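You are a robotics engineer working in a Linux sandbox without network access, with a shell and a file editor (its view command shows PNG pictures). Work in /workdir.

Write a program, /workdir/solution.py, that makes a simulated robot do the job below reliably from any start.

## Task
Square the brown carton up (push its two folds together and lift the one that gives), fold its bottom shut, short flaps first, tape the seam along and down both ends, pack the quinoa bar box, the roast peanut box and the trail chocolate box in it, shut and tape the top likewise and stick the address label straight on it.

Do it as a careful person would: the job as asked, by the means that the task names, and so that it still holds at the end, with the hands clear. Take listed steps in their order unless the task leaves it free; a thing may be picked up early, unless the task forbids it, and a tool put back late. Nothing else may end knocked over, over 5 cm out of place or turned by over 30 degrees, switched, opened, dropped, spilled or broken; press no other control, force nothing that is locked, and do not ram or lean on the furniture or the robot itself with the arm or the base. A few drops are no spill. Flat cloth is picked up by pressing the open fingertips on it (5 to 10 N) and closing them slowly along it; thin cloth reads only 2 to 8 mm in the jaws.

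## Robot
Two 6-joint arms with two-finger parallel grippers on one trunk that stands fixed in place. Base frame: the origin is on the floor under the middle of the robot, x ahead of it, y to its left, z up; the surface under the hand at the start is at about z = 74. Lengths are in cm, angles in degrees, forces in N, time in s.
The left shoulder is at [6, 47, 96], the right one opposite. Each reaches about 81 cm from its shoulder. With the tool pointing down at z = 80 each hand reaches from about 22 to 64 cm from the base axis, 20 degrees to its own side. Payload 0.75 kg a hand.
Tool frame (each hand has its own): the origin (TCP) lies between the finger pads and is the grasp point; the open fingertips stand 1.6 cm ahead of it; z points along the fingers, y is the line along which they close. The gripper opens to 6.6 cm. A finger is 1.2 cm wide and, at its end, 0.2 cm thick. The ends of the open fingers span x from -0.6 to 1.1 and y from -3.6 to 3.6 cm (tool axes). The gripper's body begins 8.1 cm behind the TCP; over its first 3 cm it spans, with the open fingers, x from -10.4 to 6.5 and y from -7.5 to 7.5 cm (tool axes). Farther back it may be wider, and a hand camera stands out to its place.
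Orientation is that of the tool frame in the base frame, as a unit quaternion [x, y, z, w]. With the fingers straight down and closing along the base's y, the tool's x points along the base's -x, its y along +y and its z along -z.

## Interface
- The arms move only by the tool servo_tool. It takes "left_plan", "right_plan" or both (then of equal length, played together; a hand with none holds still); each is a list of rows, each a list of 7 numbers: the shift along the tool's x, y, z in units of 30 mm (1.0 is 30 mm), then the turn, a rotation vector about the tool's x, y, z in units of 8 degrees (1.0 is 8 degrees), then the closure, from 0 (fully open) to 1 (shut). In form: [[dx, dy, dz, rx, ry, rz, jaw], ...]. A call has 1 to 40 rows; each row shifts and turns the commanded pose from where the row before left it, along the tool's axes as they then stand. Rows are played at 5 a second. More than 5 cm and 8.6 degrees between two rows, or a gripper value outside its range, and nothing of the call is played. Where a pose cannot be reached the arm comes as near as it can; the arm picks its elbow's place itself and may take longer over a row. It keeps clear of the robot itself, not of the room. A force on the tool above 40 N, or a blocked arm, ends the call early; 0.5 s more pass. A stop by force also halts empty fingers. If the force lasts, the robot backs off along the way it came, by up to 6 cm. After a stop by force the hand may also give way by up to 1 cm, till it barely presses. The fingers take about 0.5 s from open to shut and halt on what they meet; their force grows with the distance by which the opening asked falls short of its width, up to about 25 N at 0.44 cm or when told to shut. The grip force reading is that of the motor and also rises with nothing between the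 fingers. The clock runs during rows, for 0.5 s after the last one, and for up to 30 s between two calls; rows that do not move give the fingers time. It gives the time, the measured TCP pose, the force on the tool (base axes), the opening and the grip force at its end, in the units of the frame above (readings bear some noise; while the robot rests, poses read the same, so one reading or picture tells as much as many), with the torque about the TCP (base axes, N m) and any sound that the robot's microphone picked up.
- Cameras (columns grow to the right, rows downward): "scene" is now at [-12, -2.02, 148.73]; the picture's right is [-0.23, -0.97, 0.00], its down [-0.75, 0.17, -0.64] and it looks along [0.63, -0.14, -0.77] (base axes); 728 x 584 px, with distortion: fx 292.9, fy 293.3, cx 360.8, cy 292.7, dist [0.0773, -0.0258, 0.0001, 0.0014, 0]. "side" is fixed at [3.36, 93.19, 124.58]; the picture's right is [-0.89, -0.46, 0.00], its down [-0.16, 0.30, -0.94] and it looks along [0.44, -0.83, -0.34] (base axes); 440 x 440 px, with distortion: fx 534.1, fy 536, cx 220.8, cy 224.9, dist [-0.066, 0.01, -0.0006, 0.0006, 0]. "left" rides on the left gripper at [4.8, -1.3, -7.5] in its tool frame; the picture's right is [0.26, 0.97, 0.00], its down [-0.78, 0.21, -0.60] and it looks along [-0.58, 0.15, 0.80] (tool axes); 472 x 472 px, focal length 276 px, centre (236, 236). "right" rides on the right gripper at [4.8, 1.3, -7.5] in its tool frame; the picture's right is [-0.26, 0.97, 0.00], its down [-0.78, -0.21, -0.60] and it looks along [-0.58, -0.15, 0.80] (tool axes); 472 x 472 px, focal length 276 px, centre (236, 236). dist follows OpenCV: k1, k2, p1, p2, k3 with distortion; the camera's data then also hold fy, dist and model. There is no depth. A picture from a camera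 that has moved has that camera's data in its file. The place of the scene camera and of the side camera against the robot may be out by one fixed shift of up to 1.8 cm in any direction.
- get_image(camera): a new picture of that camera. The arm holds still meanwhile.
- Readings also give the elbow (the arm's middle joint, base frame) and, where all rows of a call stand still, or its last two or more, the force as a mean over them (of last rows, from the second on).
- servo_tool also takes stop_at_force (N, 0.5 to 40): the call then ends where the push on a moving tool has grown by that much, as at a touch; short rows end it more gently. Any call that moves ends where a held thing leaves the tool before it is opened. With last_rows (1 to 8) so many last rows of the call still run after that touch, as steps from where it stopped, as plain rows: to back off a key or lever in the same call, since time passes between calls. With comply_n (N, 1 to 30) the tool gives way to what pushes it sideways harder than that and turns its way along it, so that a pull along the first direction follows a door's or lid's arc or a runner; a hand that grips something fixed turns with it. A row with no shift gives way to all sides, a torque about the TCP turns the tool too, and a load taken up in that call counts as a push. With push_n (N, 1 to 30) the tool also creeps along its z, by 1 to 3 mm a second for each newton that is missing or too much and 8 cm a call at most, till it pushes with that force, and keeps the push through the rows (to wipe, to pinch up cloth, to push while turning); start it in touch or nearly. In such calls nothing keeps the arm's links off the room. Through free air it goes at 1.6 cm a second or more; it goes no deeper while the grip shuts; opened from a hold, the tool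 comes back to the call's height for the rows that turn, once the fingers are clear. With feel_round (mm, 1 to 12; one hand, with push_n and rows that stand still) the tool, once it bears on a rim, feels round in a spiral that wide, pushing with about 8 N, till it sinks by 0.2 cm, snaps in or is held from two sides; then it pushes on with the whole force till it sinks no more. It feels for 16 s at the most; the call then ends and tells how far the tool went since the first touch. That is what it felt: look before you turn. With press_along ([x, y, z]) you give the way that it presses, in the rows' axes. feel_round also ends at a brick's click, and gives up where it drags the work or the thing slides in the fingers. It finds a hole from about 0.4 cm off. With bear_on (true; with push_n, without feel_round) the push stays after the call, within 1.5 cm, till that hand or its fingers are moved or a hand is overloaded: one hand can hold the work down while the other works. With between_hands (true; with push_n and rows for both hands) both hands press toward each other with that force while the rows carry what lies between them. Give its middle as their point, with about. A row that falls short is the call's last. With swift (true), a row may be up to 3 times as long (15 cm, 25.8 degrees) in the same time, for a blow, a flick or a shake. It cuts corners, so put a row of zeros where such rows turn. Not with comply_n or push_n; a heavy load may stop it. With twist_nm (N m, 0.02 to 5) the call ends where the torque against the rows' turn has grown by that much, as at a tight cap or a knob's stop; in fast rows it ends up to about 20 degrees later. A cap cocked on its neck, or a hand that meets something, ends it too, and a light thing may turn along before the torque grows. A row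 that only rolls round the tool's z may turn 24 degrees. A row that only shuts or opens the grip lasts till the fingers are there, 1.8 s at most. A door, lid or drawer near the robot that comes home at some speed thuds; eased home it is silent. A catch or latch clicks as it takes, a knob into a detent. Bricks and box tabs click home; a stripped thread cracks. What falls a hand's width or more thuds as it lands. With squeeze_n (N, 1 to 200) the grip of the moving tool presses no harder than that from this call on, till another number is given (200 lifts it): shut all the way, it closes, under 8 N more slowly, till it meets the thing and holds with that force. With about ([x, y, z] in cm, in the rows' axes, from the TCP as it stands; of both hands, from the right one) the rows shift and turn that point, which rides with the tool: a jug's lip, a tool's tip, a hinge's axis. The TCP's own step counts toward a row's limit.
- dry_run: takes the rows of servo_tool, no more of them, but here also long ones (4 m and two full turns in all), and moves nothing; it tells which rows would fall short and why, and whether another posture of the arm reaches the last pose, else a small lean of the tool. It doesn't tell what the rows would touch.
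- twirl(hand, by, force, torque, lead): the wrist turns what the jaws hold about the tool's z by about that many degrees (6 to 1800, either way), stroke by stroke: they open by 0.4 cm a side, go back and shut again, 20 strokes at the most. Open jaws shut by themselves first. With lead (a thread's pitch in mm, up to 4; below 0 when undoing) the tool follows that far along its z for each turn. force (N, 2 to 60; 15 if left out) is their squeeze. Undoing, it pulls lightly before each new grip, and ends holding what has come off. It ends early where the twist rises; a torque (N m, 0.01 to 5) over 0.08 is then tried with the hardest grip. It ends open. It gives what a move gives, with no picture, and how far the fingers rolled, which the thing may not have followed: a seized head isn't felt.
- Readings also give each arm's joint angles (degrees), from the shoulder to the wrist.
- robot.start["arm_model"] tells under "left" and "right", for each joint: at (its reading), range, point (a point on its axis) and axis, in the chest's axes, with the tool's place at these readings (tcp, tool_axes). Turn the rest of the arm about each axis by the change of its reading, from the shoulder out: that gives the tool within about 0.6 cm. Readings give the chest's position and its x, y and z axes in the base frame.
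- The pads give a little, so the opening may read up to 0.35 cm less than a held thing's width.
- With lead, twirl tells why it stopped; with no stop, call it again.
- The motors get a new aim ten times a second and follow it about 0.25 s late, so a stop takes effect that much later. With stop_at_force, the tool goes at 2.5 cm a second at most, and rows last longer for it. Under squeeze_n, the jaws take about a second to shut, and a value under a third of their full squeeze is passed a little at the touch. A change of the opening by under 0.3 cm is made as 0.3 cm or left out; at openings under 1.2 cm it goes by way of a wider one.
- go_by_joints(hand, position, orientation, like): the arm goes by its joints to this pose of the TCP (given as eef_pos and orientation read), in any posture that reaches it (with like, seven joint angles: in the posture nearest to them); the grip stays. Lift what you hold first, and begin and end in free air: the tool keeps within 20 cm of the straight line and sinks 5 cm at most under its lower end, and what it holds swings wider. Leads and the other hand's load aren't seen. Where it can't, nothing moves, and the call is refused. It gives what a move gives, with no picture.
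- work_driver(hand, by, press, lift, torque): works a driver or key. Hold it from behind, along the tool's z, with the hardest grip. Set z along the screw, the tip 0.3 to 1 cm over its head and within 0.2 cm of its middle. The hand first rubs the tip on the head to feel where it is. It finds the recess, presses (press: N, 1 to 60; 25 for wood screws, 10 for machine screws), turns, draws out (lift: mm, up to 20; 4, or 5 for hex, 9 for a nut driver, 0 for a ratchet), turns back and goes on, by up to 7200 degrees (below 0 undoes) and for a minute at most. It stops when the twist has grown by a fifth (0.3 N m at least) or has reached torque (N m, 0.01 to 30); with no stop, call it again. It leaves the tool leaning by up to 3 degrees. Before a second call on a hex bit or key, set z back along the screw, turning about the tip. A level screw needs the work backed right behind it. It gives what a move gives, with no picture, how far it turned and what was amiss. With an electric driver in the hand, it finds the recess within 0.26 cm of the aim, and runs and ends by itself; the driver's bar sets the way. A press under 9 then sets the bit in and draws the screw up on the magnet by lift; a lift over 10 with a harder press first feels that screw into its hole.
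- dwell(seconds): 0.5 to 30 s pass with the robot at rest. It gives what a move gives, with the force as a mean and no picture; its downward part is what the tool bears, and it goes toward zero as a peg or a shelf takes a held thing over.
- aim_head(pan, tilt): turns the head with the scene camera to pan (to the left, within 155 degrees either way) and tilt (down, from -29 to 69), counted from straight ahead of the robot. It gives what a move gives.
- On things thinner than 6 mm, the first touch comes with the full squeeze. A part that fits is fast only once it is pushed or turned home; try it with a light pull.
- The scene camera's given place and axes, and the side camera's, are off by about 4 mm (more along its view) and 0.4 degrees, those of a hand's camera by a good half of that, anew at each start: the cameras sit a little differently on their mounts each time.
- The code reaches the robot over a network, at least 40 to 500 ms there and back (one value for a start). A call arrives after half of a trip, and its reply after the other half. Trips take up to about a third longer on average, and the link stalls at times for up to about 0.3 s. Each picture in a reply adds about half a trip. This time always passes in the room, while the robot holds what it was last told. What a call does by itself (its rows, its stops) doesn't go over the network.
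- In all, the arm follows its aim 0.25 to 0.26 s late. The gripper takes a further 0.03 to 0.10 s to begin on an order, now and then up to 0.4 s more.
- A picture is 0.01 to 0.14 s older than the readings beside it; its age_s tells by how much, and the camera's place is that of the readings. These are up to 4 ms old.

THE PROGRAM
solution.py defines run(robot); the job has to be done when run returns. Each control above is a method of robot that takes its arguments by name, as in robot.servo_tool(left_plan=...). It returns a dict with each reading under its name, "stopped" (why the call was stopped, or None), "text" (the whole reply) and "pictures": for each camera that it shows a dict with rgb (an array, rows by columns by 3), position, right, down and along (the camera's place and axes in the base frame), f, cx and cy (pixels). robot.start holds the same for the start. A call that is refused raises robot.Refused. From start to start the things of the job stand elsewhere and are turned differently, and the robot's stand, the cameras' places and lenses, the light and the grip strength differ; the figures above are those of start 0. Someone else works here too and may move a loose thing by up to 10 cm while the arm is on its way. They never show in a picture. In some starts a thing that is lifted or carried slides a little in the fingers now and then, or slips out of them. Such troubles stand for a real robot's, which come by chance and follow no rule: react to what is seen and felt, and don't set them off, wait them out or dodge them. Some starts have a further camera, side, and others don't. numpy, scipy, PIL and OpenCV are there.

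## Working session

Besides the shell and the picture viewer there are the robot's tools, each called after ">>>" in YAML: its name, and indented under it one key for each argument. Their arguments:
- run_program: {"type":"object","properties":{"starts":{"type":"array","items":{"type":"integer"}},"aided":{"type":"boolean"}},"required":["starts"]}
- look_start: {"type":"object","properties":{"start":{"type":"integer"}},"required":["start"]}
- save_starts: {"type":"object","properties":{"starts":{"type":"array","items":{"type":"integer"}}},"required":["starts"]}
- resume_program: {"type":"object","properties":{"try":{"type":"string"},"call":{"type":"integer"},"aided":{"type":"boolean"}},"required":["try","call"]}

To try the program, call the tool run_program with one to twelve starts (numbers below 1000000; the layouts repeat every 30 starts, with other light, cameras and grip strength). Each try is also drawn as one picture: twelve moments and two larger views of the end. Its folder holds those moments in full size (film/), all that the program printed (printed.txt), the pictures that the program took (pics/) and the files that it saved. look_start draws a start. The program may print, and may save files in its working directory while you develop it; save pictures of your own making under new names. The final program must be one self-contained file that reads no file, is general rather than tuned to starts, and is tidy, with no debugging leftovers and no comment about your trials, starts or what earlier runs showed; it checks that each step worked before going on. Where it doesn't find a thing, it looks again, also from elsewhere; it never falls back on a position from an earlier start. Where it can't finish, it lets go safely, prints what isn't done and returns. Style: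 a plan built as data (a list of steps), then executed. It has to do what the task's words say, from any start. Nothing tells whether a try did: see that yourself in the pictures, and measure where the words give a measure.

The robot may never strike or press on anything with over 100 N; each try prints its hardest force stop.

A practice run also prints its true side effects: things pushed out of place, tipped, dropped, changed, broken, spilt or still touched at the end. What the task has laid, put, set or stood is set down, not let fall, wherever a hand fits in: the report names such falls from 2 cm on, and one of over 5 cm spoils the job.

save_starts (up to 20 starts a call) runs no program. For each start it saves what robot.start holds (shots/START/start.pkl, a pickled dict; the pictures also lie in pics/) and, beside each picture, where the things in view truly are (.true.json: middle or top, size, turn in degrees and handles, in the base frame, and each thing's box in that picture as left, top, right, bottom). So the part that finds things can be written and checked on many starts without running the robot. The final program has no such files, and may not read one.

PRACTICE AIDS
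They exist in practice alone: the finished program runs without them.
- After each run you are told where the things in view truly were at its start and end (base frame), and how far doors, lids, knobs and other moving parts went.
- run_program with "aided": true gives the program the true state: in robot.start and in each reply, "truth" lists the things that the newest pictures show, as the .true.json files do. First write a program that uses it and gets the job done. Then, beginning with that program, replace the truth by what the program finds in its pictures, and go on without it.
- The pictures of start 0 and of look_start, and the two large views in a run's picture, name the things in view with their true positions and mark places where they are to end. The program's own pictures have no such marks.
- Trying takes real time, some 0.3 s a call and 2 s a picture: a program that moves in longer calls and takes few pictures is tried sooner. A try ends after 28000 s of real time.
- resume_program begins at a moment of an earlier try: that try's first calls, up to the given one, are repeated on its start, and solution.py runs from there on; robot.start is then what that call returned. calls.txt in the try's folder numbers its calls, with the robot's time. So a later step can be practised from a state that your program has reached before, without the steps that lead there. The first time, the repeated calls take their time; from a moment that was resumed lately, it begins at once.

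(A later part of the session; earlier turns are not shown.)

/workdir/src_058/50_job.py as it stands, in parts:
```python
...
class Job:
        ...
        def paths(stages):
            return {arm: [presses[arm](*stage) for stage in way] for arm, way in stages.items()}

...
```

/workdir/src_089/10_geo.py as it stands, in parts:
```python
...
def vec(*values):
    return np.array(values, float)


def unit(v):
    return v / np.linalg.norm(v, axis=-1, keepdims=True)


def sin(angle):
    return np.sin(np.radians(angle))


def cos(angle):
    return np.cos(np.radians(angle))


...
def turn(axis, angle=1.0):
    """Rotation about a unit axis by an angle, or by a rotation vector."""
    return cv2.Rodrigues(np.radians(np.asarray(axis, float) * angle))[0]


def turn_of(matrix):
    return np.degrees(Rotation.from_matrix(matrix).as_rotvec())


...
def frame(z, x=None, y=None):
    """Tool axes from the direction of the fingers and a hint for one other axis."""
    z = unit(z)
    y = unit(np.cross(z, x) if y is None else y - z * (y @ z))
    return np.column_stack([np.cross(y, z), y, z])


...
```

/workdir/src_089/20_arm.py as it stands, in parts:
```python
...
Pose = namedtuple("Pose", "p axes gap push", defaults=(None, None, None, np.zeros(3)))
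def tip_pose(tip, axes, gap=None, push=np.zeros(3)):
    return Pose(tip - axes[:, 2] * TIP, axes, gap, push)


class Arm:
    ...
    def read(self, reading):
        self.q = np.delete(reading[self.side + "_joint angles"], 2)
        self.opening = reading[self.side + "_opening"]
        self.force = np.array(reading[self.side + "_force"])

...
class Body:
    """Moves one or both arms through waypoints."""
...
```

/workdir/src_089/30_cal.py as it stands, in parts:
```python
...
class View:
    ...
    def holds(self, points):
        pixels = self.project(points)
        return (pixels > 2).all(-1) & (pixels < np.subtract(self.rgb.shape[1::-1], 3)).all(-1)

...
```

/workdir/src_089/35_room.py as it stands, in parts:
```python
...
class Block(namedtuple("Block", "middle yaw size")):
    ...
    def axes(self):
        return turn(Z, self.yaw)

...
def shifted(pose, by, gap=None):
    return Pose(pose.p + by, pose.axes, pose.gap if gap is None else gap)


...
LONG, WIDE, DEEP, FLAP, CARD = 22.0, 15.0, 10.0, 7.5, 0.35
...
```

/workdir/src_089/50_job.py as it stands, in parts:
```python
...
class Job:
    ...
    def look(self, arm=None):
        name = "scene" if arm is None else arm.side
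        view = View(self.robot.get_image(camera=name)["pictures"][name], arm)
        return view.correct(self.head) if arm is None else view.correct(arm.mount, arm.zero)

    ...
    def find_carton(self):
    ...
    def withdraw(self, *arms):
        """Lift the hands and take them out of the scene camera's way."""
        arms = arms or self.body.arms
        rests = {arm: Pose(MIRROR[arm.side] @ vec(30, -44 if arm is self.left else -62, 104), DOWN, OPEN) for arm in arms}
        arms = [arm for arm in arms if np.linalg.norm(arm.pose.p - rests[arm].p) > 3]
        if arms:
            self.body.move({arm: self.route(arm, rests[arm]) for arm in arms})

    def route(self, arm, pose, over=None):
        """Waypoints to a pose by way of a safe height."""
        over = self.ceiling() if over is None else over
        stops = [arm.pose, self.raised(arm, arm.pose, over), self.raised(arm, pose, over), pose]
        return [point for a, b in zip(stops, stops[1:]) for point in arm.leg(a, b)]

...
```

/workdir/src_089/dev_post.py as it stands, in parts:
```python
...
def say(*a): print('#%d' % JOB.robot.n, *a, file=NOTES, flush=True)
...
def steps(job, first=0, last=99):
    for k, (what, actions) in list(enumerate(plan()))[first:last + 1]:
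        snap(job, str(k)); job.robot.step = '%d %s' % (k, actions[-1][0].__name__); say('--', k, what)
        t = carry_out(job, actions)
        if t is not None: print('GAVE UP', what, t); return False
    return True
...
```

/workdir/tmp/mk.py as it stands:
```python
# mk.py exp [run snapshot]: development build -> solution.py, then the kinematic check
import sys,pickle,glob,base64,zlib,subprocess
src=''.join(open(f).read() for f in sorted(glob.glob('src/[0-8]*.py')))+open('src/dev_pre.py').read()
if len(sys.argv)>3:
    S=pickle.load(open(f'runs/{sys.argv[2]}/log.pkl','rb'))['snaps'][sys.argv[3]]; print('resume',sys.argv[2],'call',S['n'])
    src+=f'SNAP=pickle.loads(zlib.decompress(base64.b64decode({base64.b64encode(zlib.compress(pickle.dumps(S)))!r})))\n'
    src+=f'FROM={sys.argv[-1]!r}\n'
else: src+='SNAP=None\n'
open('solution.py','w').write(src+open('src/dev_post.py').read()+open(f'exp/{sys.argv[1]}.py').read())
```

```bash
cd /workdir; cut -c1-330 runs/090_start18/notes.txt | head -24; ls runs/090_start18; cat tmp/tile.py
```

```text
#289 -- 14 turn the carton over
#290 carton [ 37.  -14.   86.5] yaw 138 wall 90 q 0.50 [90. 90. 90. 90.] T [42.0, -8.9, 86.6] 137.0 90
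#294 ([42.3, -8.9, 86.6], 135.0, 90) {'back wall': [31.4, -19.8, 86.6], 'right wall': [28.9, -6.5, 86.6], 'left wall': [44.8, -22.2, 86.6]} bw=90 rw=90 ft=0 bt=1 rt=0 lw=90 [38.6 -4.2 87.5] [ 27.2 -15.9  87.4] [ 6.  5. -3.] [-6. -7. -4.]
#296 ([38.3, -9.4, 86.6], 149.0, 90) {'back wall': [30.3, -22.5, 86.6], 'right wall': [24.7, -10.2, 86.6], 'left wall': [43.8, -21.8, 86.6]} bw=90 rw=90 ft=0 bt=1 rt=0 lw=90 [34.3 -5.7 91.7] [ 28.2 -16.   93.6] [ 5. -6. -2.] [ 0.  0. -3.]
#298 ([38.3, -9.4, 86.6], 149.0, 90) {'back wall': [30.3, -22.5, 86.6], 'right wall': [24.7, -10.2, 86.6], 'left wall': [43.8, -21.8, 86.6]} bw=90 rw=90 lw=90 ft=0 bt=1 rt=0 [35.  -4.5 96.3] [ 29.8 -16.2  98.2] [ 6. -5. -1.] [-3. -1.  0.]
#300 ([38.3, -9.4, 86.6], 149.0, 90) {'back wall': [30.3, -22.5, 86.6], 'right wall': [24.7, -10.2, 86.6], 'left wall': [43.8, -21.8, 86.6]} bw=90 rw=90 lw=90 ft=0 bt=1 rt=0 [35.9 -3.7 97.3] [ 32.3 -16.4  99.2] [-1.  0.  1.] [-2. -2.  1.]
#301 TROUBLE the move was stopped: stopped in row 6 (right hand): the force on the tool passed its limit at 52 N (the readings are from after the stop); the commanded pose is now the measured one [('carry', 'play(*[at(place, squeeze) for place in stations[1:]], step=1'), ('play', 'self.body.move({arm: [stage[arm] for stage in st
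#308 carton [ 35.3 -16.9  86.5] yaw 160 wall 89 q 0.51 [90. 90. 90. 90.] T [38.0, -10.3, 86.6] 159.0 90 bb=90
#311 ([38.4, -10.2, 86.6], 160.0, 89) {'back wall': [33.0, -24.6, 87.0], 'right wall': [25.2, -13.5, 86.8], 'left wall': [46.2, -21.2, 86.8]} bw=90 rw=90 ft=1 bt=-6 rt=0 lw=90 [33.  -7.  87.5] [ 27.2 -22.6  87.6] [ 4. 10. -0.] [ -4. -10.  -1.]
#313 ([38.1, -9.1, 89.0], 162.0, 86) {'back wall': [33.5, -23.7, 90.2], 'right wall': [25.6, -13.1, 92.6], 'left wall': [46.1, -19.8, 86.6]} bw=90 rw=90 ft=1 bt=-6 rt=0 lw=90 [33.1 -6.2 91.3] [ 27.9 -21.9  92.6] [ 7.  5. -6.] [-4. -9. -2.]
#315 ([38.0, -7.1, 91.4], 163.0, 87) {'back wall': [34.2, -21.9, 92.4], 'right wall': [27.8, -12.0, 99.0], 'left wall': [44.4, -17.0, 84.9]} bw=90 rw=90 ft=1 bt=-6 rt=0 lw=90 [34.1 -4.6 95.8] [ 29.7 -20.6  97.1] [ 5.  6. -5.] [-5. -8.  1.]
#317 ([38.2, -5.1, 91.3], 163.0, 87) {'back wall': [35.0, -20.1, 92.1], 'right wall': [31.6, -11.1, 101.6], 'left wall': [41.6, -14.2, 81.8]} bw=90 rw=90 ft=1 bt=-6 rt=0 lw=90 [36.1 -3.1 96.9] [ 32.7 -19.4  98.3] [ 1.  9. -4.] [ -4. -10.   1.]
#319 ([38.7, -2.9, 89.3], -176.0, 91) {'back wall': [36.3, -18.1, 89.1], 'right wall': [36.3, -10.6, 100.3], 'left wall': [38.6, -10.5, 78.1]} bw=90 rw=90 ft=1 bt=-6 rt=0 lw=90 [38.6 -1.7 95.2] [ 36.3 -18.3  95.7] [-2. 12.  1.] [ -4. -11.   1.]
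#321 ([39.4, -1.9, 86.3], -40.0, 93) {'back wall': [36.6, -17.0, 85.7], 'right wall': [38.8, -10.1, 97.1], 'left wall': [37.2, -8.8, 74.8]} bw=90 rw=90 ft=1 bt=-6 rt=0 lw=90 [40.2 -1.  92.1] [ 37.8 -17.6  92.1] [-3. 13.  4.] [-4. -9.  6.]
#323 ([39.8, -2.0, 85.4], -106.0, 90) {'back wall': [35.5, -16.8, 85.3], 'right wall': [37.6, -9.5, 96.5], 'left wall': [37.7, -9.4, 74.2]} bw=90 ft=1 rw=90 bt=-6 rt=0 lw=90 [40.3  2.2 91.4] [ 37.1 -20.2  91.7] [ 4. -2. -2.] [ 3.  0. -4.]
#325 carton [37.6 -8.8 85.4] yaw -105 wall 90 q 0.61 [] T [39.8, -2.0, 85.4] -106.0 90
#329 ([40.9, -2.3, 85.4], -109.0, 90) {'back wall': [35.6, -16.7, 85.4], 'right wall': [38.3, -9.5, 96.6], 'left wall': [38.3, -9.5, 74.2]} bw=90 ft=1 bt=-6 rt=0 rw=90 lw=90 [37.3  0.6 85.5] [ 31.9 -15.6  85.2] [ 2. 13.  1.] [ -4. -12.  -0.]
#331 ([40.5, -1.6, 86.1], 10.0, 84) {'back wall': [35.1, -15.9, 87.9], 'right wall': [40.2, -8.3, 98.0], 'left wall': [35.4, -9.2, 76.1]} bw=90 ft=1 bt=-6 rt=0 rw=90 lw=90 [36.9  1.6 87.9] [ 31.5 -14.5  88.5] [ 4. 10. -6.] [ -6. -12.  -4.]
#333 ([39.2, 0.3, 86.5], -9.0, 84) {'back wall': [34.5, -14.2, 88.3], 'right wall': [43.0, -7.9, 96.7], 'left wall': [30.8, -6.0, 78.1]} bw=90 ft=1 bt=-6 rt=0 rw=90 lw=90 [36.2  3.2 89.7] [ 31.5 -13.1  90.2] [-0. 13.  0.] [ -6. -11.  -4.]
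#335 ([38.0, 2.4, 84.8], -11.0, 84) {'back wall': [34.2, -12.4, 86.5], 'right wall': [45.2, -6.7, 91.9], 'left wall': [27.0, -3.2, 79.4]} bw=90 ft=1 bt=-6 rt=0 rw=90 lw=90 [36.   5.  88.9] [ 32.1 -11.7  89.5] [-1. 13.  0.] [ -6. -11.   2.]
#337 ([37.1, 4.4, 81.9], -13.0, 86) {'back wall': [33.6, -10.5, 83.0], 'right wall': [46.0, -5.5, 84.8], 'left wall': [24.7, -0.6, 80.1]} bw=90 ft=1 bt=-6 rt=0 rw=90 lw=90 [36.4  6.4 86.5] [ 32.8 -10.2  86.8] [-1. 13.  1.] [ -4. -12.   2.]
#339 ([36.7, 5.8, 79.2], -13.0, 90) {'back wall': [33.3, -9.2, 79.3], 'right wall': [45.9, -4.2, 79.3], 'left wall': [24.1, 0.8, 79.3]} bw=90 bt=-6 ft=1 rw=90 rt=0 lw=90 [36.5  7.3 83. ] [33.2 -9.5 83. ] [-1. 13.  2.] [ -4. -14.   1.]
#341 ([36.7, 5.7, 79.2], -13.0, 90) {'back wall': [33.3, -9.3, 79.2], 'right wall': [45.9, -4.3, 79.2], 'left wall': [24.1, 0.7, 79.2]} bt=-6 bw=90 ft=1 rw=90 rt=0 lw=90 [36.2  9.7 83. ] [ 32.8 -12.2  83.1] [ 4. -2. -3.] [ 2.  2. -4.]
#344 carton [34.8 -1.1 79.3] yaw -12 wall 90 q 0.46 [ 6.  0.  4. -2.] T [36.7, 5.7, 79.2] -13.0 90
290s.png
294sm.png
296sm.png
298sm.png
300sm.png
302strouble.png
308s.png
311sm.png
313sm.png
315sm.png
317sm.png
319sm.png
321sm.png
323sm.png
325s.png
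329sm.png
331sm.png
333sm.png
335sm.png
337sm.png
339sm.png
341sm.png
344s.png
calls.txt
film
film.png
log.pkl
notes.txt
pics
printed.txt
solution.py
import cv2,sys,numpy as np,os
# usage: tile.py out cols scale file[:rot][@x0,y0,x1,y1] ...
out,cols,sc=sys.argv[1],int(sys.argv[2]),float(sys.argv[3]); ims=[]
for a in sys.argv[4:]:
    crop=None; rot=0
    if '@' in a: a,c=a.split('@'); crop=[int(x) for x in c.split(',')]
    if ':' in a: a,r=a.split(':'); rot=int(r)
    im=cv2.imread(a)
    if im is None: print('missing',a); continue
    if crop: im=im[crop[1]:crop[3],crop[0]:crop[2]]
    im=np.ascontiguousarray(np.rot90(im,rot//90))
    im=cv2.resize(im,None,fx=sc,fy=sc,interpolation=cv2.INTER_CUBIC if sc>1 else cv2.INTER_AREA)
    cv2.putText(im,os.path.basename(a)[:-4],(3,14),0,0.5,(0,0,0),3); cv2.putText(im,os.path.basename(a)[:-4],(3,14),0,0.5,(0,255,255),1)
    ims.append(im)
H=max(i.shape[0] for i in ims); W=max(i.shape[1] for i in ims)
rows=(len(ims)+cols-1)//cols; g=np.zeros((H*rows,W*cols,3),np.uint8)
for k,im in enumerate(ims): g[k//cols*H:k//cols*H+im.shape[0],k%cols*W:k%cols*W+im.shape[1]]=im
cv2.imwrite(out,g); print(g.shape)
```

```bash
cd /workdir && R=runs/090_start18; python3 tmp/tile.py tmp/t.png 2 2.2 $R/290s.png@220,170,480,400 $R/294sm.png@220,170,480,400 $R/296sm.png@220,170,480,400 $R/298sm.png@220,170,480,400; cat tmp/raw.py; python3 tmp/raw.py 090_start18 290 300
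```

```text
(1012, 1144, 3)
exec(open('/workdir/tmp/lib.py').read())
run,a,b=sys.argv[1],int(sys.argv[2]),int(sys.argv[3])
L=load(run); arms=L['snaps']['end']['arms']
for e in L['log']:
    if a<=e['n']<=b:
        o='%d'%e['n']
        for side,A in zip(('left','right'),arms):
            q=np.delete(e['r'][side+'_joint angles'],2); p,ax=forward(side,q+A['zero']); g=e['goal'][side]
            tip=p+ax[:,2]*TIP; gt=g[0]+g[1][:,2]*TIP
            o+=' | %s goal%s lag%s push%s F%s'%(side[0],gt,gt-tip,g[3].round(),np.array(e['r'][side+'_force']).round())
        print(re.sub(r' +',' ',o),e['r'].get('heard') or '',(e['r'].get('stopped') or '')[:30])
291 | l goal[40. -1.8 91. ] lag[ 0.4 -0. 0.2] push[0. 0. 0.] F[ 1. -1. 2.] | r goal[ 25. -18.3 88.8] lag[0.2 0.4 0.3] push[0. 0. 0.] F[-1. 0. 2.]  
292 | l goal[40. -1.8 87.3] lag[ 0.5 -0.2 0.5] push[0. 0. 0.] F[-1. 1. 1.] | r goal[ 25. -18.3 87.3] lag[0.2 0.3 0.3] push[0. 0. 0.] F[ 1. -0. 3.]  
293 | l goal[38. -4. 87.3] lag[-0.7 0.2 -0.2] push[-6. -7. -0.] F[ 6. 5. -3.] | r goal[ 27. -16. 87.3] lag[-0.2 -0.1 -0.1] push[6. 7. 0.] F[-6. -7. -4.]  
295 | l goal[37.7 -3.4 91.8] lag[3.4 2.3 0.2] push[-6. -7. 0.] F[ 5. -6. -2.] | r goal[ 27.6 -16.1 92.7] lag[-0.6 -0.1 -1. ] push[ 6. 7. -0.] F[ 0. 0. -3.]  
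297 | l goal[37.6 -2.5 96. ] lag[ 2.6 2. -0.3] push[-4. -8. 1.] F[ 6. -5. -1.] | r goal[ 29.6 -16.5 97.9] lag[-0.3 -0.3 -0.3] push[ 4. 8. -1.] F[-3. -1. 0.]  
299 | l goal[38.1 -1.8 97.1] lag[ 2.3 1.9 -0.2] push[-3. -8. 1.] F[-1. 0. 1.] | r goal[ 32.5 -17. 99. ] lag[ 0.2 -0.6 -0.2] push[ 3. 8. -1.] F[-2. -2. 1.]  
```

View /workdir/tmp/t.png

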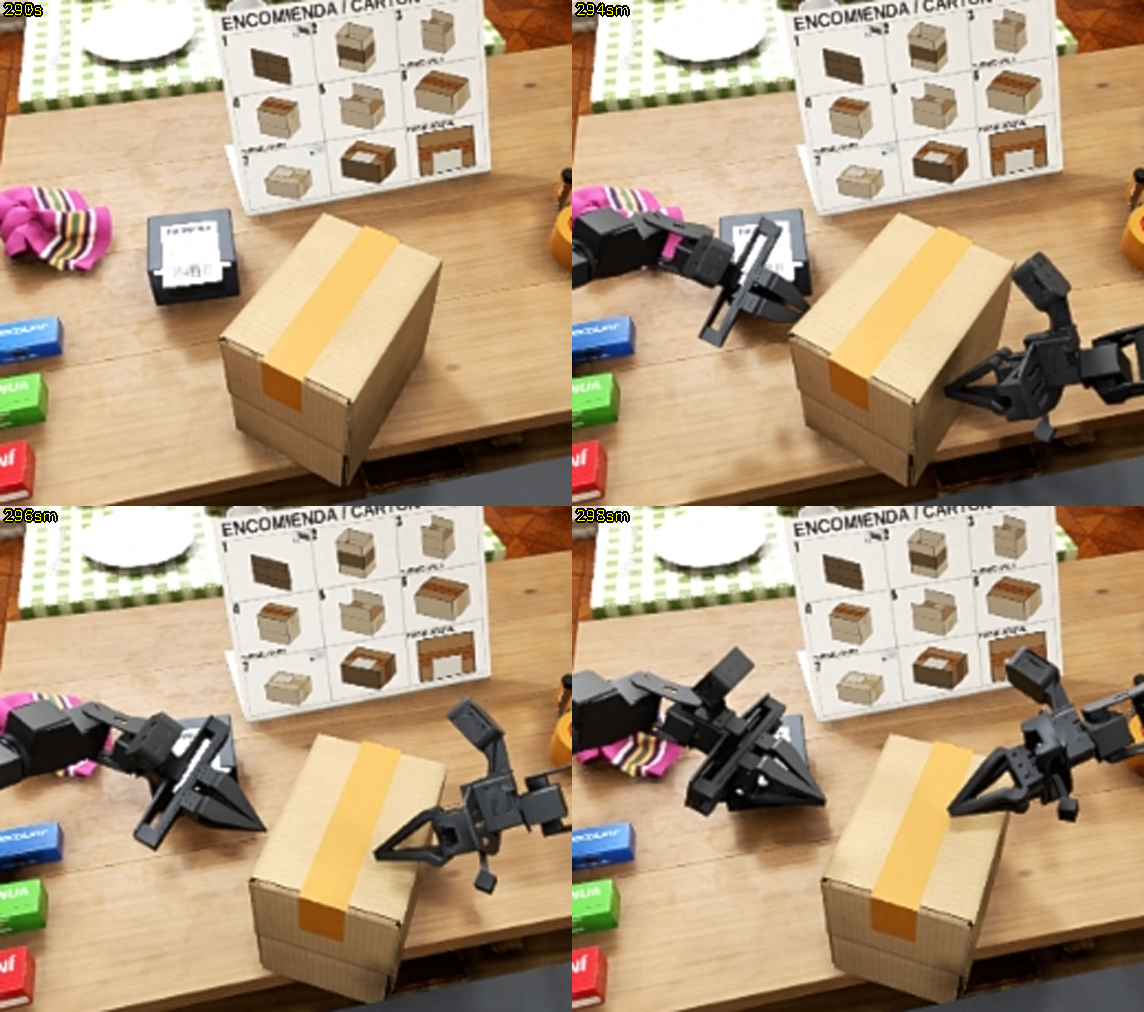

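```bash
cd /workdir && cat > exp/roll2.py <<'EOF'
PICS = 0
def dev(job):
    def show(*a):
        job.look(None, 'm'); F = job.robot.fresh; c = F.get('brown carton'); W = {k: vec(*v['centre']) for k, v in F.items() if 'wall' in k}
        f = vec(*c['centre']); m = (f + W['back wall']) / 2; ey = unit(f - m); ex = unit(W['right wall'] - W['left wall']); A = np.column_stack([ex, ey, -np.cross(ex, ey)])
        say(m, c['yaw'], c['tilt'], 'ex', ex.round(2).tolist(), 'L', (job.left.tip - m) @ A, (job.left.force @ A).round(), 'R', (job.right.tip - m) @ A, (job.right.force @ A).round(), job.left.q.round(), job.right.q.round(), job.left.opening, job.right.opening)
    old = Body.move
    def move(s, paths, **k):
        n = max(map(len, paths.values()))
        if k.get('swing') == 4 and n > 6:
            for j in range(3):
                starts = {a: a.goal for a in paths}
                for t in ((0.5, 1) if j == 0 else (0.25, 0.5, 0.75, 1)):
                    old(s, {a: [Pose(starts[a].p + (p[j].p - starts[a].p) * t, starts[a].axes @ turn(turn_of(starts[a].axes.T @ p[j].axes), t), 0.0, p[j].push)] for a, p in paths.items()}, **k); show()
            raise KeyError
        else:
            old(s, paths, **k)
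            if k.get('step', 3) < 1: show(); job.look(job.left); job.look(job.right)
    Body.move = move
    steps(job, 14, 14)
EOF
python3 tmp/mk.py roll2 089_start18 14
```

```text
resume 089_start18 call 289
```

>>> resume_program:
  try: "089_start18"
  call: 289
  aided: true

```text
start 18: the program ran to its end; ended at 803 s after 9 calls; force stops 0; side effects: parcel is still touched; parcel back is still touched; picture: runs/091_start18/film.png
truly, at the start (base frame, cm): brown carton middle [46.2, -19.2, 74.2], turned -94.0 degrees; quinoa bar box middle [34.8, -1.3, 75.9], turned -4.0 degrees; brown carton inside top [41.7, -18.8, 81.8], turned -94.0 degrees; roast peanut box middle [38.5, 5.7, 76.0], turned 1.0 degrees; trail chocolate box middle [49.2, 2.1, 75.5], turned -84.0 degrees; address label middle [57.3, 0.7, 81.5], turned -93.0 degrees; brown carton back bottom flap middle [36.3, -33.5, 75.1], turned to 0.0 degrees (shut 90.0, open 0.0); brown carton back wall middle [45.1, -34.1, 75.1], turned to 178.0 degrees (shut 90.0, open 0.0); brown carton right bottom flap middle [36.4, -37.0, 74.4], turned to -0.0 degrees (shut 90.0, open 0.0); brown carton front bottom flap middle [37.3, -18.5, 74.2], turned to 0.0 degrees (shut 90.0, open 0.0); brown carton left bottom flap middle [37.9, -15.1, 74.8], turned to 0.0 degrees (shut 90.0, open 0.0); brown carton left wall middle [46.4, -15.7, 74.8], turned to 2.0 degrees (shut 90.0, open 0.0); brown carton back top flap middle [54.0, -34.7, 75.1], turned to 0.0 degrees (shut 90.0, open 0.0); brown carton front top flap middle [55.0, -19.8, 74.2], turned to 0.0 degrees (shut 90.0, open 0.0); brown carton left top flap middle [54.9, -16.3, 74.8], turned to 0.0 degrees (shut 90.0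, open 0.0); label feeder middle [59.9, 0.5, 77.7], turned -93.0 degrees
truly, at the end (base frame, cm): brown carton middle [42.2, -8.8, 86.6], turned 135.0 degrees; quinoa bar box middle [42.2, 25.3, 75.9], turned -91.0 degrees; brown carton inside top [36.8, -14.3, 91.2], turned 135.0 degrees; roast peanut box middle [32.7, 25.6, 76.0], turned -91.0 degrees; trail chocolate box middle [51.9, 24.2, 75.5], turned -91.0 degrees; address label middle [57.3, 0.7, 81.5], turned -93.0 degrees; brown carton back wall middle [31.3, -19.7, 86.8], turned to 90.4 degrees (shut 90.0, open 0.0); brown carton back bottom flap middle [34.0, -16.9, 91.8], turned to 90.2 degrees (shut 90.0, open 0.0); brown carton front bottom flap middle [39.5, -11.5, 91.7], turned to 90.3 degrees (shut 90.0, open 0.0); brown carton right bottom flap middle [31.5, -9.1, 91.4], turned to 90.0 degrees (shut 90.0, open 0.0); brown carton right wall middle [28.8, -6.4, 86.7], turned to 89.6 degrees (shut 90.0, open 0.0); brown carton front top flap middle [42.1, -8.9, 77.8], turned to 0.3 degrees (shut 90.0, open 0.0); brown carton back top flap middle [31.3, -19.7, 77.9], turned to 0.8 degrees (shut 90.0, open 0.0); brown carton right top flap middle [28.7, -6.4, 78.2], turned to 0.0 degrees (shut 90.0, open 0.0); label feeder middle [59.9, 0.5, 77.7], turned -93.0 degrees; woven napkin middle [72.8, 22.3, 76.8], its own corners [[77.8, 19.4, 76.5], [69.3, 24.8, 74.0], [67.9, 15.5, 74.0], [81.9, 17.5, 74.0]], 23% lying open
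truly, parts that move: brown carton back bottom flap turns from 90 (shut) to 0 (open) degrees: 0 at the start, 0 to 90.2 on the way, 90.2 at the end; brown carton back wall turns from 90 (shut) to 0 (open) degrees: 178 at the start, 90.4 to 178 on the way, 90.4 at the end; brown carton right bottom flap turns from 90 (shut) to 0 (open) degrees: -0 at the start, -0 to 90 on the way, 90 at the end; brown carton front bottom flap turns from 90 (shut) to 0 (open) degrees: 0 at the start, 0 to 90.3 on the way, 90.3 at the end; brown carton left bottom flap turns from 90 (shut) to 0 (open) degrees: 0 at the start, 0 to 90 on the way, 90 at the end; brown carton left wall turns from 90 (shut) to 0 (open) degrees: 2 at the start, 2 to 89.6 on the way, 89.6 at the end; brown carton back top flap turns from 90 (shut) to 0 (open) degrees: 0 at the start, 0 to 0.8 on the way, 0.8 at the end; brown carton front top flap turns from 90 (shut) to 0 (open) degrees: 0 at the start, 0 to 0.4 on the way, 0.3 at the end
>> #298 KeyError('left wall') [('carry_out', 1829), ('turn_over', 1337), ('carry', 1302), ('play', 1297), ('move', 1954), ('show', 1945)] f = vec(*c['centre']); m = (f + W['back wall']) / 2; ey = unit(f - m); ex = unit(W['right wall'] - W['left wall']); A = np.column_stack([ex, ey, -np.c
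end at call 298 14 turn_over
```

```bash
cd /workdir; sed 's/  */ /g' runs/091_start18/notes.txt | cut -c1-260 | head -24
```

```text
#289 -- 14 turn the carton over
#290 carton [ 37. -14. 86.5] yaw 138 wall 90 q 0.51 [90. 90. 90. 90.] T [42.0, -8.9, 86.6] 137.0 90
#294 [ 36.9 -14.3 86.6] 136.0 90 ex [-0.72, 0.69, 0.0] L [6.1 8.5 0.4] [-4. 10. -3.] R [ 6. -7.9 0.8] [ -0. -10. -2.] [ 38. 54. 65. 80. 71. -145.] [ 43. 2. 153. 150. 39. -126.] 0.0 0.0
```

```bash
cd /workdir && sed -i "s/ex = unit(W\['right wall'\] - W\['left wall'\])/ex = unit(W['right wall'] - m)/; s/F = job.robot.fresh;/F = job.robot.T;/" exp/roll2.py && python3 tmp/mk.py roll2 089_start18 14
```

```text
resume 089_start18 call 289
```

>>> resume_program:
  try: "089_start18"
  call: 289
  aided: true

```text
start 18: the program ran to its end; ended at 813 s after 27 calls; force stops 0; side effects: none; picture: runs/092_start18/film.png
truly, at the start (base frame, cm): brown carton middle [46.2, -19.2, 74.2], turned -94.0 degrees; quinoa bar box middle [34.8, -1.3, 75.9], turned -4.0 degrees; brown carton inside top [41.7, -18.8, 81.8], turned -94.0 degrees; roast peanut box middle [38.5, 5.7, 76.0], turned 1.0 degrees; trail chocolate box middle [49.2, 2.1, 75.5], turned -84.0 degrees; address label middle [57.3, 0.7, 81.5], turned -93.0 degrees; brown carton back bottom flap middle [36.3, -33.5, 75.1], turned to 0.0 degrees (shut 90.0, open 0.0); brown carton back wall middle [45.1, -34.1, 75.1], turned to 178.0 degrees (shut 90.0, open 0.0); brown carton right bottom flap middle [36.4, -37.0, 74.4], turned to -0.0 degrees (shut 90.0, open 0.0); brown carton front bottom flap middle [37.3, -18.5, 74.2], turned to 0.0 degrees (shut 90.0, open 0.0); brown carton left bottom flap middle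 [37.9, -15.1, 74.8], turned to 0.0 degrees (shut 90.0, open 0.0); brown carton left wall middle [46.4, -15.7, 74.8], turned to 2.0 degrees (shut 90.0, open 0.0); brown carton back top flap middle [54.0, -34.7, 75.1], turned to 0.0 degrees (shut 90.0, open 0.0); brown carton front top flap middle [55.0, -19.8, 74.2], turned to 0.0 degrees (shut 90.0, open 0.0); brown carton left top flap middle [54.9, -16.3, 74.8], turned to 0.0 degrees (shut 90.0, open 0.0); label feeder middle [59.9, 0.5, 77.7], turned -93.0 degrees
truly, at the end (base frame, cm): brown carton middle [38.3, -9.3, 86.6], turned 149.0 degrees; quinoa bar box middle [42.2, 25.3, 75.9], turned -91.0 degrees; brown carton inside top [34.3, -15.8, 91.1], turned 149.0 degrees; roast peanut box middle [32.7, 25.6, 76.0], turned -91.0 degrees; trail chocolate box middle [51.9, 24.2, 75.5], turned -91.0 degrees; address label middle [57.3, 0.7, 81.5], turned -93.0 degrees; brown carton back bottom flap middle [32.2, -19.1, 91.7], turned to 90.2 degrees (shut 90.0, open 0.0); brown carton right bottom flap middle [27.9, -12.0, 91.3], turned to 90.0 degrees (shut 90.0, open 0.0); brown carton front bottom flap middle [36.3, -12.5, 91.7], turned to 90.3 degrees (shut 90.0, open 0.0); brown carton back wall middle [30.2, -22.4, 86.6], turned to 90.4 degrees (shut 90.0, open 0.0); brown carton right wall middle [24.7, -10.0, 86.6], turned to 89.6 degrees (shut 90.0, open 0.0); brown carton front top flap middle [38.3, -9.3, 77.8], turned to 0.3 degrees (shut 90.0, open 0.0); brown carton back top flap middle [30.3, -22.3, 77.8], turned to 1.1 degrees (shut 90.0, open 0.0); brown carton right top flap middle [24.7, -10.0, 78.2], turned to 0.0 degrees (shut 90.0, open 0.0); label feeder middle [59.9, 0.5, 77.7], turned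 -93.0 degrees
truly, parts that move: brown carton back bottom flap turns from 90 (shut) to 0 (open) degrees: 0 at the start, 0 to 90.2 on the way, 90.2 at the end; brown carton back wall turns from 90 (shut) to 0 (open) degrees: 178 at the start, 90.4 to 178 on the way, 90.4 at the end; brown carton right bottom flap turns from 90 (shut) to 0 (open) degrees: -0 at the start, -0 to 90 on the way, 90 at the end; brown carton front bottom flap turns from 90 (shut) to 0 (open) degrees: 0 at the start, 0 to 90.3 on the way, 90.3 at the end; brown carton left bottom flap turns from 90 (shut) to 0 (open) degrees: 0 at the start, 0 to 90 on the way, 90 at the end; brown carton left wall turns from 90 (shut) to 0 (open) degrees: 2 at the start, 2 to 89.6 on the way, 89.6 at the end; brown carton back top flap turns from 90 (shut) to 0 (open) degrees: 0 at the start, 0 to 1.1 on the way, 1.1 at the end; brown carton front top flap turns from 90 (shut) to 0 (open) degrees: 0 at the start, 0 to 0.4 on the way, 0.3 at the end
>> #316 KeyError() [('carry_out', 1829), ('turn_over', 1337), ('carry', 1302), ('play', 1297), ('move', 1955)] raise KeyError
end at call 316 14 turn_over
```

```bash
cd /workdir; sed 's/  */ /g' runs/092_start18/notes.txt | cut -c1-260 | head -24
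```

```text
#289 -- 14 turn the carton over
#290 carton [ 37. -14. 86.5] yaw 138 wall 90 q 0.51 [90. 90. 90. 90.] T [42.0, -8.9, 86.6] 137.0 90
#294 [ 36.9 -14.3 86.6] 136.0 90 ex [-0.72, 0.69, 0.0] L [6.2 8.5 0.4] [-4. 10. -3.] R [ 5.9 -7.9 0.8] [ -1. -10. -2.] [ 38. 54. 65. 80. 71. -145.] [ 43. 2. 153. 150. 39. -126.] 0.0 0.0
#298 [ 36.8 -14.2 86.7] 135.0 89 ex [-0.71, 0.7, 0.0] L [6.2 8.4 1.1] [-5. 9. -3.] R [ 5.7 -8. 1.5] [ 1. -11. -5.] [ 38. 53. 65. 79. 71. -144.] [ 43. 0. 153. 148. 37. -124.] 0.0 0.0
#300 [ 36.8 -14.2 86.7] 135.0 89 ex [-0.71, 0.7, 0.0] L [6.1 8.4 1.9] [-5. 10. -1.] R [ 5.7 -7.9 2.4] [ -0. -11. -5.] [ 38. 52. 65. 79. 71. -144.] [ 43. -2. 152. 147. 35. -122.] 0.0 0.0
#302 [ 36.8 -14.2 86.8] 135.0 89 ex [-0.71, 0.7, 0.0] L [6.3 8.4 2.7] [-7. 9. -3.] R [ 5.8 -7.9 3.1] [-0. -9. -3.] [ 38. 51. 65. 79. 72. -140.] [ 41. -4. 152. 137. 35. -112.] 0.0 0.0
#304 [ 37. -14.3 87. ] 137.0 87 ex [-0.74, 0.68, 0.0] L [6.4 8.4 3.2] [-7. 9. -3.] R [ 6.1 -7.9 3.7] [ 1. -9. -3.] [ 38. 51. 65. 79. 73. -137.] [ 39. -5. 150. 128. 36. -103.] 0.0 0.0
#306 [ 37. -14.3 87. ] 137.0 87 ex [-0.74, 0.67, 0.0] L [6.4 8.4 4.2] [-8. 10. -2.] R [ 5.9 -7.9 4.7] [ 0. -9. -4.] [ 38. 50. 65. 78. 73. -134.] [ 36. -6. 149. 119. 38. -93.] 0.0 0.0
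#308 [ 34.2 -15.8 86.6] 149.0 90 ex [-0.85, 0.52, 0.0] L [5.3 8.7 5.2] [-5. -2. -2.] R [ 5.1 -3.3 6.9] [-0. -1. -2.] [ 42. 49. 65. 79. 74. -130.] [ 34. -7. 147. 113. 39. -86.] 0.0 0.0
#310 [ 34.2 -15.8 86.6] 149.0 90 ex [-0.85, 0.52, 0.0] L [5.2 9.1 5.9] [-7. -2. -2.] R [ 5.1 -3.2 7.6] [ 1. 1. -3.] [ 41. 48. 65. 79. 74. -126.] [ 32. -7. 145. 107. 42. -79.] 0.0 0.0
#312 [ 34.2 -15.8 86.6] 149.0 90 ex [-0.85, 0.52, 0.0] L [5.3 9.2 6.5] [-5. -1. -2.] R [ 4.9 -3.2 8.4] [ 1. -1. -0.] [ 41. 48. 65. 79. 75. -123.] [ 30. -7. 144. 102. 45. -73.] 0.0 0.0
#314 [ 34.2 -15.8 86.6] 149.0 90 ex [-0.85, 0.52, 0.0] L [5.3 9.3 7.2] [-7. -1. -2.] R [ 4.7 -3.1 8.8] [ 2. -2. -0.] [ 41. 47. 66. 80. 75. -120.] [ 28. -6. 142. 98. 48. -68.] 0.0 0.0
#316 [ 34.2 -15.8 86.6] 149.0 90 ex [-0.85, 0.52, 0.0] L [5.5 9.4 7.7] [-6. -2. -3.] R [ 4.4 -3. 9.6] [ 2. -2. -0.] [ 41. 46. 66. 80. 76. -116.] [ 26. -6. 140. 95. 52. -64.] 0.0 0.0
```

```bash
cd /workdir && cat > exp/roll3.py <<'EOF'
PICS = 0
def dev(job):
    def show(tag):
        job.look(None, 'm'); F = job.robot.T; c = F.get('brown carton'); W = {k: vec(*v['centre']) for k, v in F.items() if 'wall' in k}
        f = vec(*c['centre']); m = (f + W['back wall']) / 2; ey = unit(f - m); ex = unit(W['right wall'] - m); A = np.column_stack([ex, ey, -np.cross(ex, ey)])
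        say(tag, m, c['yaw'], c['tilt'], 'ex', ex.round(2).tolist(), 'L', (job.left.tip - m) @ A, (job.left.force @ A).round(), 'R', (job.right.tip - m) @ A, (job.right.force @ A).round())
    body = job.body
    for ups, tilts, gap in (((30, 30), (24, 24), 0.0), ((60, 60), (24, 36), 0.0), ((60, 60), (24, 24), 0.0), ((30, 60), (24, 36), 0.0), ((60, 60), (24, 36), 3.0), ((0, 0), (24, 24), 0.0)):
        c = job.find_carton(); near = -np.sign(c.axes[1, 1]); side = Y * np.sign(c.axes[1, 1]); faces = {job.left: side, job.right: -side}; G = {}
        for arm, up, tilt, s in zip(body.arms, ups, tilts, (1, -1)):
            face = faces[arm]; across = -s * near * X * cos(up) - Z * sin(up)
            axes = frame(across * sin(tilt) - face * cos(tilt), x=near * X)
            G[arm] = tip_pose(near * 6 * X + 0.8 * Z + face * (WIDE / 2 + CARD + 0.6 * sin(tilt)), axes, gap)
        def at(force=0.0, off=0.0, up=0.0): return {a: c._replace(middle=c.middle + up * Z).holds(shifted(g, faces[a] * off)._replace(push=-faces[a] * force)) for a, g in G.items()}
        def play(*st, **k): body.move({a: [s[a] for s in st] for a in G}, **k)
        say(ups, tilts, gap, [(g.axes[:, 2], g.axes[:, 0]) for g in G.values()])
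        try:
            body.move({a: job.route(a, p) for a, p in at(off=3).items()})
            play(at(), at(9), step=0.7); show('held')
            play(at(9, up=3), step=1.2, free=False); show('up  ')
            play(at(9, up=0), step=1.2, free=False)
            play(at(), at(off=3), step=0.8, free=False)
        except Trouble: pass
        job.withdraw()
EOF
python3 tmp/mk.py roll3 089_start18 14
```

```text
resume 089_start18 call 289
```

>>> resume_program:
  try: "089_start18"
  call: 289
  aided: true

```text
start 18: the program ran to its end; ended at 929 s after 55 calls; force stops 0; side effects: none; picture: runs/093_start18/film.png
truly, at the start (base frame, cm): brown carton middle [46.2, -19.2, 74.2], turned -94.0 degrees; quinoa bar box middle [34.8, -1.3, 75.9], turned -4.0 degrees; brown carton inside top [41.7, -18.8, 81.8], turned -94.0 degrees; roast peanut box middle [38.5, 5.7, 76.0], turned 1.0 degrees; trail chocolate box middle [49.2, 2.1, 75.5], turned -84.0 degrees; address label middle [57.3, 0.7, 81.5], turned -93.0 degrees; brown carton back bottom flap middle [36.3, -33.5, 75.1], turned to 0.0 degrees (shut 90.0, open 0.0); brown carton back wall middle [45.1, -34.1, 75.1], turned to 178.0 degrees (shut 90.0, open 0.0); brown carton right bottom flap middle [36.4, -37.0, 74.4], turned to -0.0 degrees (shut 90.0, open 0.0); brown carton front bottom flap middle [37.3, -18.5, 74.2], turned to 0.0 degrees (shut 90.0, open 0.0); brown carton left bottom flap middle [37.9, -15.1, 74.8], turned to 0.0 degrees (shut 90.0, open 0.0); brown carton left wall middle [46.4, -15.7, 74.8], turned to 2.0 degrees (shut 90.0, open 0.0); brown carton back top flap middle [54.0, -34.7, 75.1], turned to 0.0 degrees (shut 90.0, open 0.0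); brown carton front top flap middle [55.0, -19.8, 74.2], turned to 0.0 degrees (shut 90.0, open 0.0); brown carton left top flap middle [54.9, -16.3, 74.8], turned to 0.0 degrees (shut 90.0, open 0.0); label feeder middle [59.9, 0.5, 77.7], turned -93.0 degrees
truly, at the end (base frame, cm): brown carton middle [42.4, -7.3, 86.6], turned 143.0 degrees; quinoa bar box middle [42.2, 25.3, 75.9], turned -91.0 degrees; brown carton inside top [37.8, -13.5, 91.1], turned 143.0 degrees; roast peanut box middle [32.7, 25.6, 76.0], turned -91.0 degrees; trail chocolate box middle [51.9, 24.2, 75.5], turned -91.0 degrees; address label middle [57.3, 0.7, 81.5], turned -93.0 degrees; red tape gun middle [48.5, -58.9, 76.9], turned 21.0 degrees
truly, parts that move: brown carton back bottom flap turns from 90 (shut) to 0 (open) degrees: 0 at the start, 0 to 90.2 on the way, 90.2 at the end; brown carton back wall turns from 90 (shut) to 0 (open) degrees: 178 at the start, 90.4 to 178 on the way, 90.4 at the end; brown carton right bottom flap turns from 90 (shut) to 0 (open) degrees: -0 at the start, -0 to 90 on the way, 89.9 at the end; brown carton front bottom flap turns from 90 (shut) to 0 (open) degrees: 0 at the start, 0 to 90.3 on the way, 90.2 at the end; brown carton left bottom flap turns from 90 (shut) to 0 (open) degrees: 0 at the start, 0 to 90 on the way, 89.9 at the end; brown carton left wall turns from 90 (shut) to 0 (open) degrees: 2 at the start, 2 to 89.6 on the way, 89.6 at the end; brown carton back top flap turns from 90 (shut) to 0 (open) degrees: 0 at the start, 0 to 0.9 on the way, 0.6 at the end; brown carton front top flap turns from 90 (shut) to 0 (open) degrees: 0 at the start, -0.1 to 0.8 on the way, 0.8 at the end
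end at call 344
```

```bash
cd /workdir; sed 's/  */ /g' runs/093_start18/notes.txt | cut -c1-200 | head -44
```

```text
#290 carton [ 37. -14. 86.5] yaw 138 wall 90 q 0.51 [90. 90. 90. 90.] T [42.0, -8.9, 86.6] 137.0 90
#290 (30, 30) (24, 24) 0.0 [(array([-0.4, 0.9, -0.2]), array([ 0.9, 0.3, -0.1])), (array([ 0.4, -0.9, -0.2]), array([0.9, 0.3, 0.1]))]
#293 held [ 37. -14.3 86.8] 137.0 89 ex [-0.73, 0.68, 0.0] L [6.5 8.6 0.2] [-1. 12. -2.] R [ 6.2 -7.8 0.6] [ -1. -12. -1.]
#295 up [ 36.7 -14.4 88.5] 135.0 88 ex [-0.7, 0.69, 0.16] L [6.5 8.7 0.1] [-6. 9. -3.] R [ 6.1 -7.9 0.7] [-1. -5. -4.]
#299 carton [ 37. -14. 86.5] yaw 137 wall 90 q 0.52 [90. 90. 90. 90.] T [42.1, -9.0, 86.6] 137.0 90
#299 (60, 60) (24, 36) 0.0 [(array([-0.2, 0.9, -0.4]), array([ 1. , 0.2, -0.1])), (array([ 0.3, -0.8, -0.5]), array([1. , 0.2, 0.2]))]
#302 held [ 37.5 -14.2 86.9] 138.0 88 ex [-0.75, 0.67, -0.0] L [6.4 8.4 0.2] [-1. 10. -2.] R [ 6.7 -7.9 0.4] [ 0. -13. 0.]
#304 up [ 37.7 -14.2 87.1] 140.0 86 ex [-0.77, 0.64, 0.0] L [6.3 8.5 2.9] [-0. 10. -2.] R [ 6.9 -7.9 3.2] [ 0. -9. -3.]
#308 carton [ 37.4 -13.6 86.5] yaw 139 wall 90 q 0.53 [90. 90. 90. 90.] T [42.4, -8.5, 86.6] 138.0 90
#308 (60, 60) (24, 24) 0.0 [(array([-0.2, 0.9, -0.4]), array([ 1. , 0.2, -0.1])), (array([ 0.2, -0.9, -0.4]), array([1. , 0.2, 0.1]))]
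#311 held [ 37.6 -14.1 86.7] 139.0 90 ex [-0.76, 0.65, 0.0] L [6.5 8.5 0.3] [-3. 9. -3.] R [ 6.6 -7.9 0.5] [ 1. -10. -5.]
#313 up [ 38. -14.1 87. ] 141.0 87 ex [-0.78, 0.62, 0.0] L [6.3 8.4 3.1] [-6. 10. -2.] R [ 7. -7.9 3.4] [ 1. -9. -4.]
#318 carton [ 37.9 -13.5 86.5] yaw 141 wall 90 q 0.53 [90. 90. 90. 90.] T [42.6, -8.1, 86.6] 141.0 90
#318 (30, 60) (24, 36) 0.0 [(array([-0.4, 0.9, -0.2]), array([ 0.9, 0.3, -0.1])), (array([ 0.3, -0.8, -0.5]), array([1. , 0.2, 0.2]))]
#321 held [ 38.3 -13.9 86.9] 143.0 88 ex [-0.79, 0.61, 0.0] L [6.5 8.7 0.3] [-4. 9. -2.] R [ 6.7 -7.9 0.3] [-0. -9. -1.]
#323 up [ 38.2 -13.9 88.6] 142.0 87 ex [-0.78, 0.61, 0.16] L [6.5 8.7 0.3] [-7. 10. -2.] R [ 6.9 -7.8 0.6] [-1. -9. -2.]
#327 carton [ 38.3 -13.7 86.5] yaw 142 wall 90 q 0.52 [90. 90. 90. 90.] T [42.9, -8.3, 86.6] 141.0 90
#327 (60, 60) (24, 36) 3.0 [(array([-0.2, 0.9, -0.4]), array([ 1. , 0.2, -0.1])), (array([ 0.3, -0.8, -0.5]), array([1. , 0.2, 0.2]))]
#330 held [ 38.6 -13.6 86.6] 141.0 90 ex [-0.77, 0.63, 0.0] L [5.8 9.1 0.3] [-5. 13. -3.] R [ 5.9 -8.7 0.6] [ -0. -14. -2.]
#332 up [ 38.3 -13.4 87.2] 142.0 86 ex [-0.78, 0.62, -0.0] L [5.5 9.2 2.8] [ 0. 13. -2.] R [ 5.8 -8.6 2.8] [ 0. -13. -4.]
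#336 carton [ 37.9 -12.9 86.5] yaw 143 wall 90 q 0.51 [90. 90. 90. 90.] T [42.5, -7.4, 86.6] 143.0 90
#336 (0, 0) (24, 24) 0.0 [(array([-0.4, 0.9, 0. ]), array([0.9, 0.4, 0. ])), (array([ 0.4, -0.9, 0. ]), array([0.9, 0.4, 0. ]))]
#339 held [ 37.9 -13.4 86.7] 143.0 90 ex [-0.79, 0.61, 0.0] L [6.3 8.9 0.3] [-5. 9. -4.] R [ 6. -7.8 0.6] [ 1. -10. -3.]
#341 up [ 37.8 -13.3 88.5] 142.0 88 ex [-0.78, 0.6, 0.16] L [6.4 8.8 0.3] [-5. 11. -5.] R [ 5.9 -7.8 0.7] [ -3. -10. -3.]
```

```bash
cd /workdir && python3 - <<'EOF'
s=open('exp/roll3.py').read()
a=s.index('    for ups, tilts, gap in'); b=s.index('\n',a)
s=s[:a]+"""    for ups, tilts, gap in [((u, 60), (t, 36), 0.0) for u, t in ((90, 12), (45, 24), (30, 12), (0, 3), (30, 36), (-30, 20), (60, 45))] + [((60, u), (24, t), 0.0) for u, t in ((30, 24), (0, 24), (0, 12), (30, 36), (90, 12))]:"""+s[b:]
open('exp/roll4.py','w').write(s)
EOF
python3 tmp/mk.py roll4 089_start18 14
```

```text
resume 089_start18 call 289
```

>>> resume_program:
  try: "089_start18"
  call: 289
  aided: true

```text
start 18: the program ran to its end; ended at 1037 s after 101 calls; force stops 0; side effects: none; picture: runs/094_start18/film.png
truly, at the start (base frame, cm): brown carton middle [46.2, -19.2, 74.2], turned -94.0 degrees; quinoa bar box middle [34.8, -1.3, 75.9], turned -4.0 degrees; brown carton inside top [41.7, -18.8, 81.8], turned -94.0 degrees; roast peanut box middle [38.5, 5.7, 76.0], turned 1.0 degrees; trail chocolate box middle [49.2, 2.1, 75.5], turned -84.0 degrees; address label middle [57.3, 0.7, 81.5], turned -93.0 degrees; brown carton back bottom flap middle [36.3, -33.5, 75.1], turned to 0.0 degrees (shut 90.0, open 0.0); brown carton back wall middle [45.1, -34.1, 75.1], turned to 178.0 degrees (shut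 90.0, open 0.0); brown carton right bottom flap middle [36.4, -37.0, 74.4], turned to -0.0 degrees (shut 90.0, open 0.0); brown carton front bottom flap middle [37.3, -18.5, 74.2], turned to 0.0 degrees (shut 90.0, open 0.0); brown carton left bottom flap middle [37.9, -15.1, 74.8], turned to 0.0 degrees (shut 90.0, open 0.0); brown carton left wall middle [46.4, -15.7, 74.8], turned to 2.0 degrees (shut 90.0, open 0.0); brown carton back top flap middle [54.0, -34.7, 75.1], turned to 0.0 degrees (shut 90.0, open 0.0); brown carton front top flap middle [55.0, -19.8, 74.2], turned to 0.0 degrees (shut 90.0, open 0.0); brown carton left top flap middle [54.9, -16.3, 74.8], turned to 0.0 degrees (shut 90.0, open 0.0); label feeder middle [59.9, 0.5, 77.7], turned -93.0 degrees
truly, at the end (base frame, cm): brown carton middle [41.1, -4.9, 86.6], turned 152.0 degrees; quinoa bar box middle [42.2, 25.3, 75.9], turned -91.0 degrees; brown carton inside top [37.5, -11.7, 91.1], turned 152.0 degrees; roast peanut box middle [32.7, 25.6, 76.0], turned -91.0 degrees; trail chocolate box middle [51.9, 24.2, 75.5], turned -91.0 degrees; address label middle [57.3, 0.7, 81.5], turned -93.0 degrees; red tape gun middle [48.5, -58.9, 76.9], turned 21.0 degrees
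truly, parts that move: brown carton back bottom flap turns from 90 (shut) to 0 (open) degrees: 0 at the start, 0 to 90.2 on the way, 90.1 at the end; brown carton back wall turns from 90 (shut) to 0 (open) degrees: 178 at the start, 90.4 to 178 on the way, 90.4 at the end; brown carton right bottom flap turns from 90 (shut) to 0 (open) degrees: -0 at the start, -0 to 90 on the way, 89.8 at the end; brown carton front bottom flap turns from 90 (shut) to 0 (open) degrees: 0 at the start, 0 to 90.3 on the way, 90.1 at the end; brown carton left bottom flap turns from 90 (shut) to 0 (open) degrees: 0 at the start, 0 to 90 on the way, 89.8 at the end; brown carton left wall turns from 90 (shut) to 0 (open) degrees: 2 at the start, 2 to 89.6 on the way, 89.6 at the end; brown carton back top flap turns from 90 (shut) to 0 (open) degrees: 0 at the start, -2.2 to 0.9 on the way, -1.1 at the end; brown carton front top flap turns from 90 (shut) to 0 (open) degrees: 0 at the start, 0 to 2.1 on the way, 1.1 at the end
#317  TROUBLE the left arm cannot reach that far
end at call 390
```

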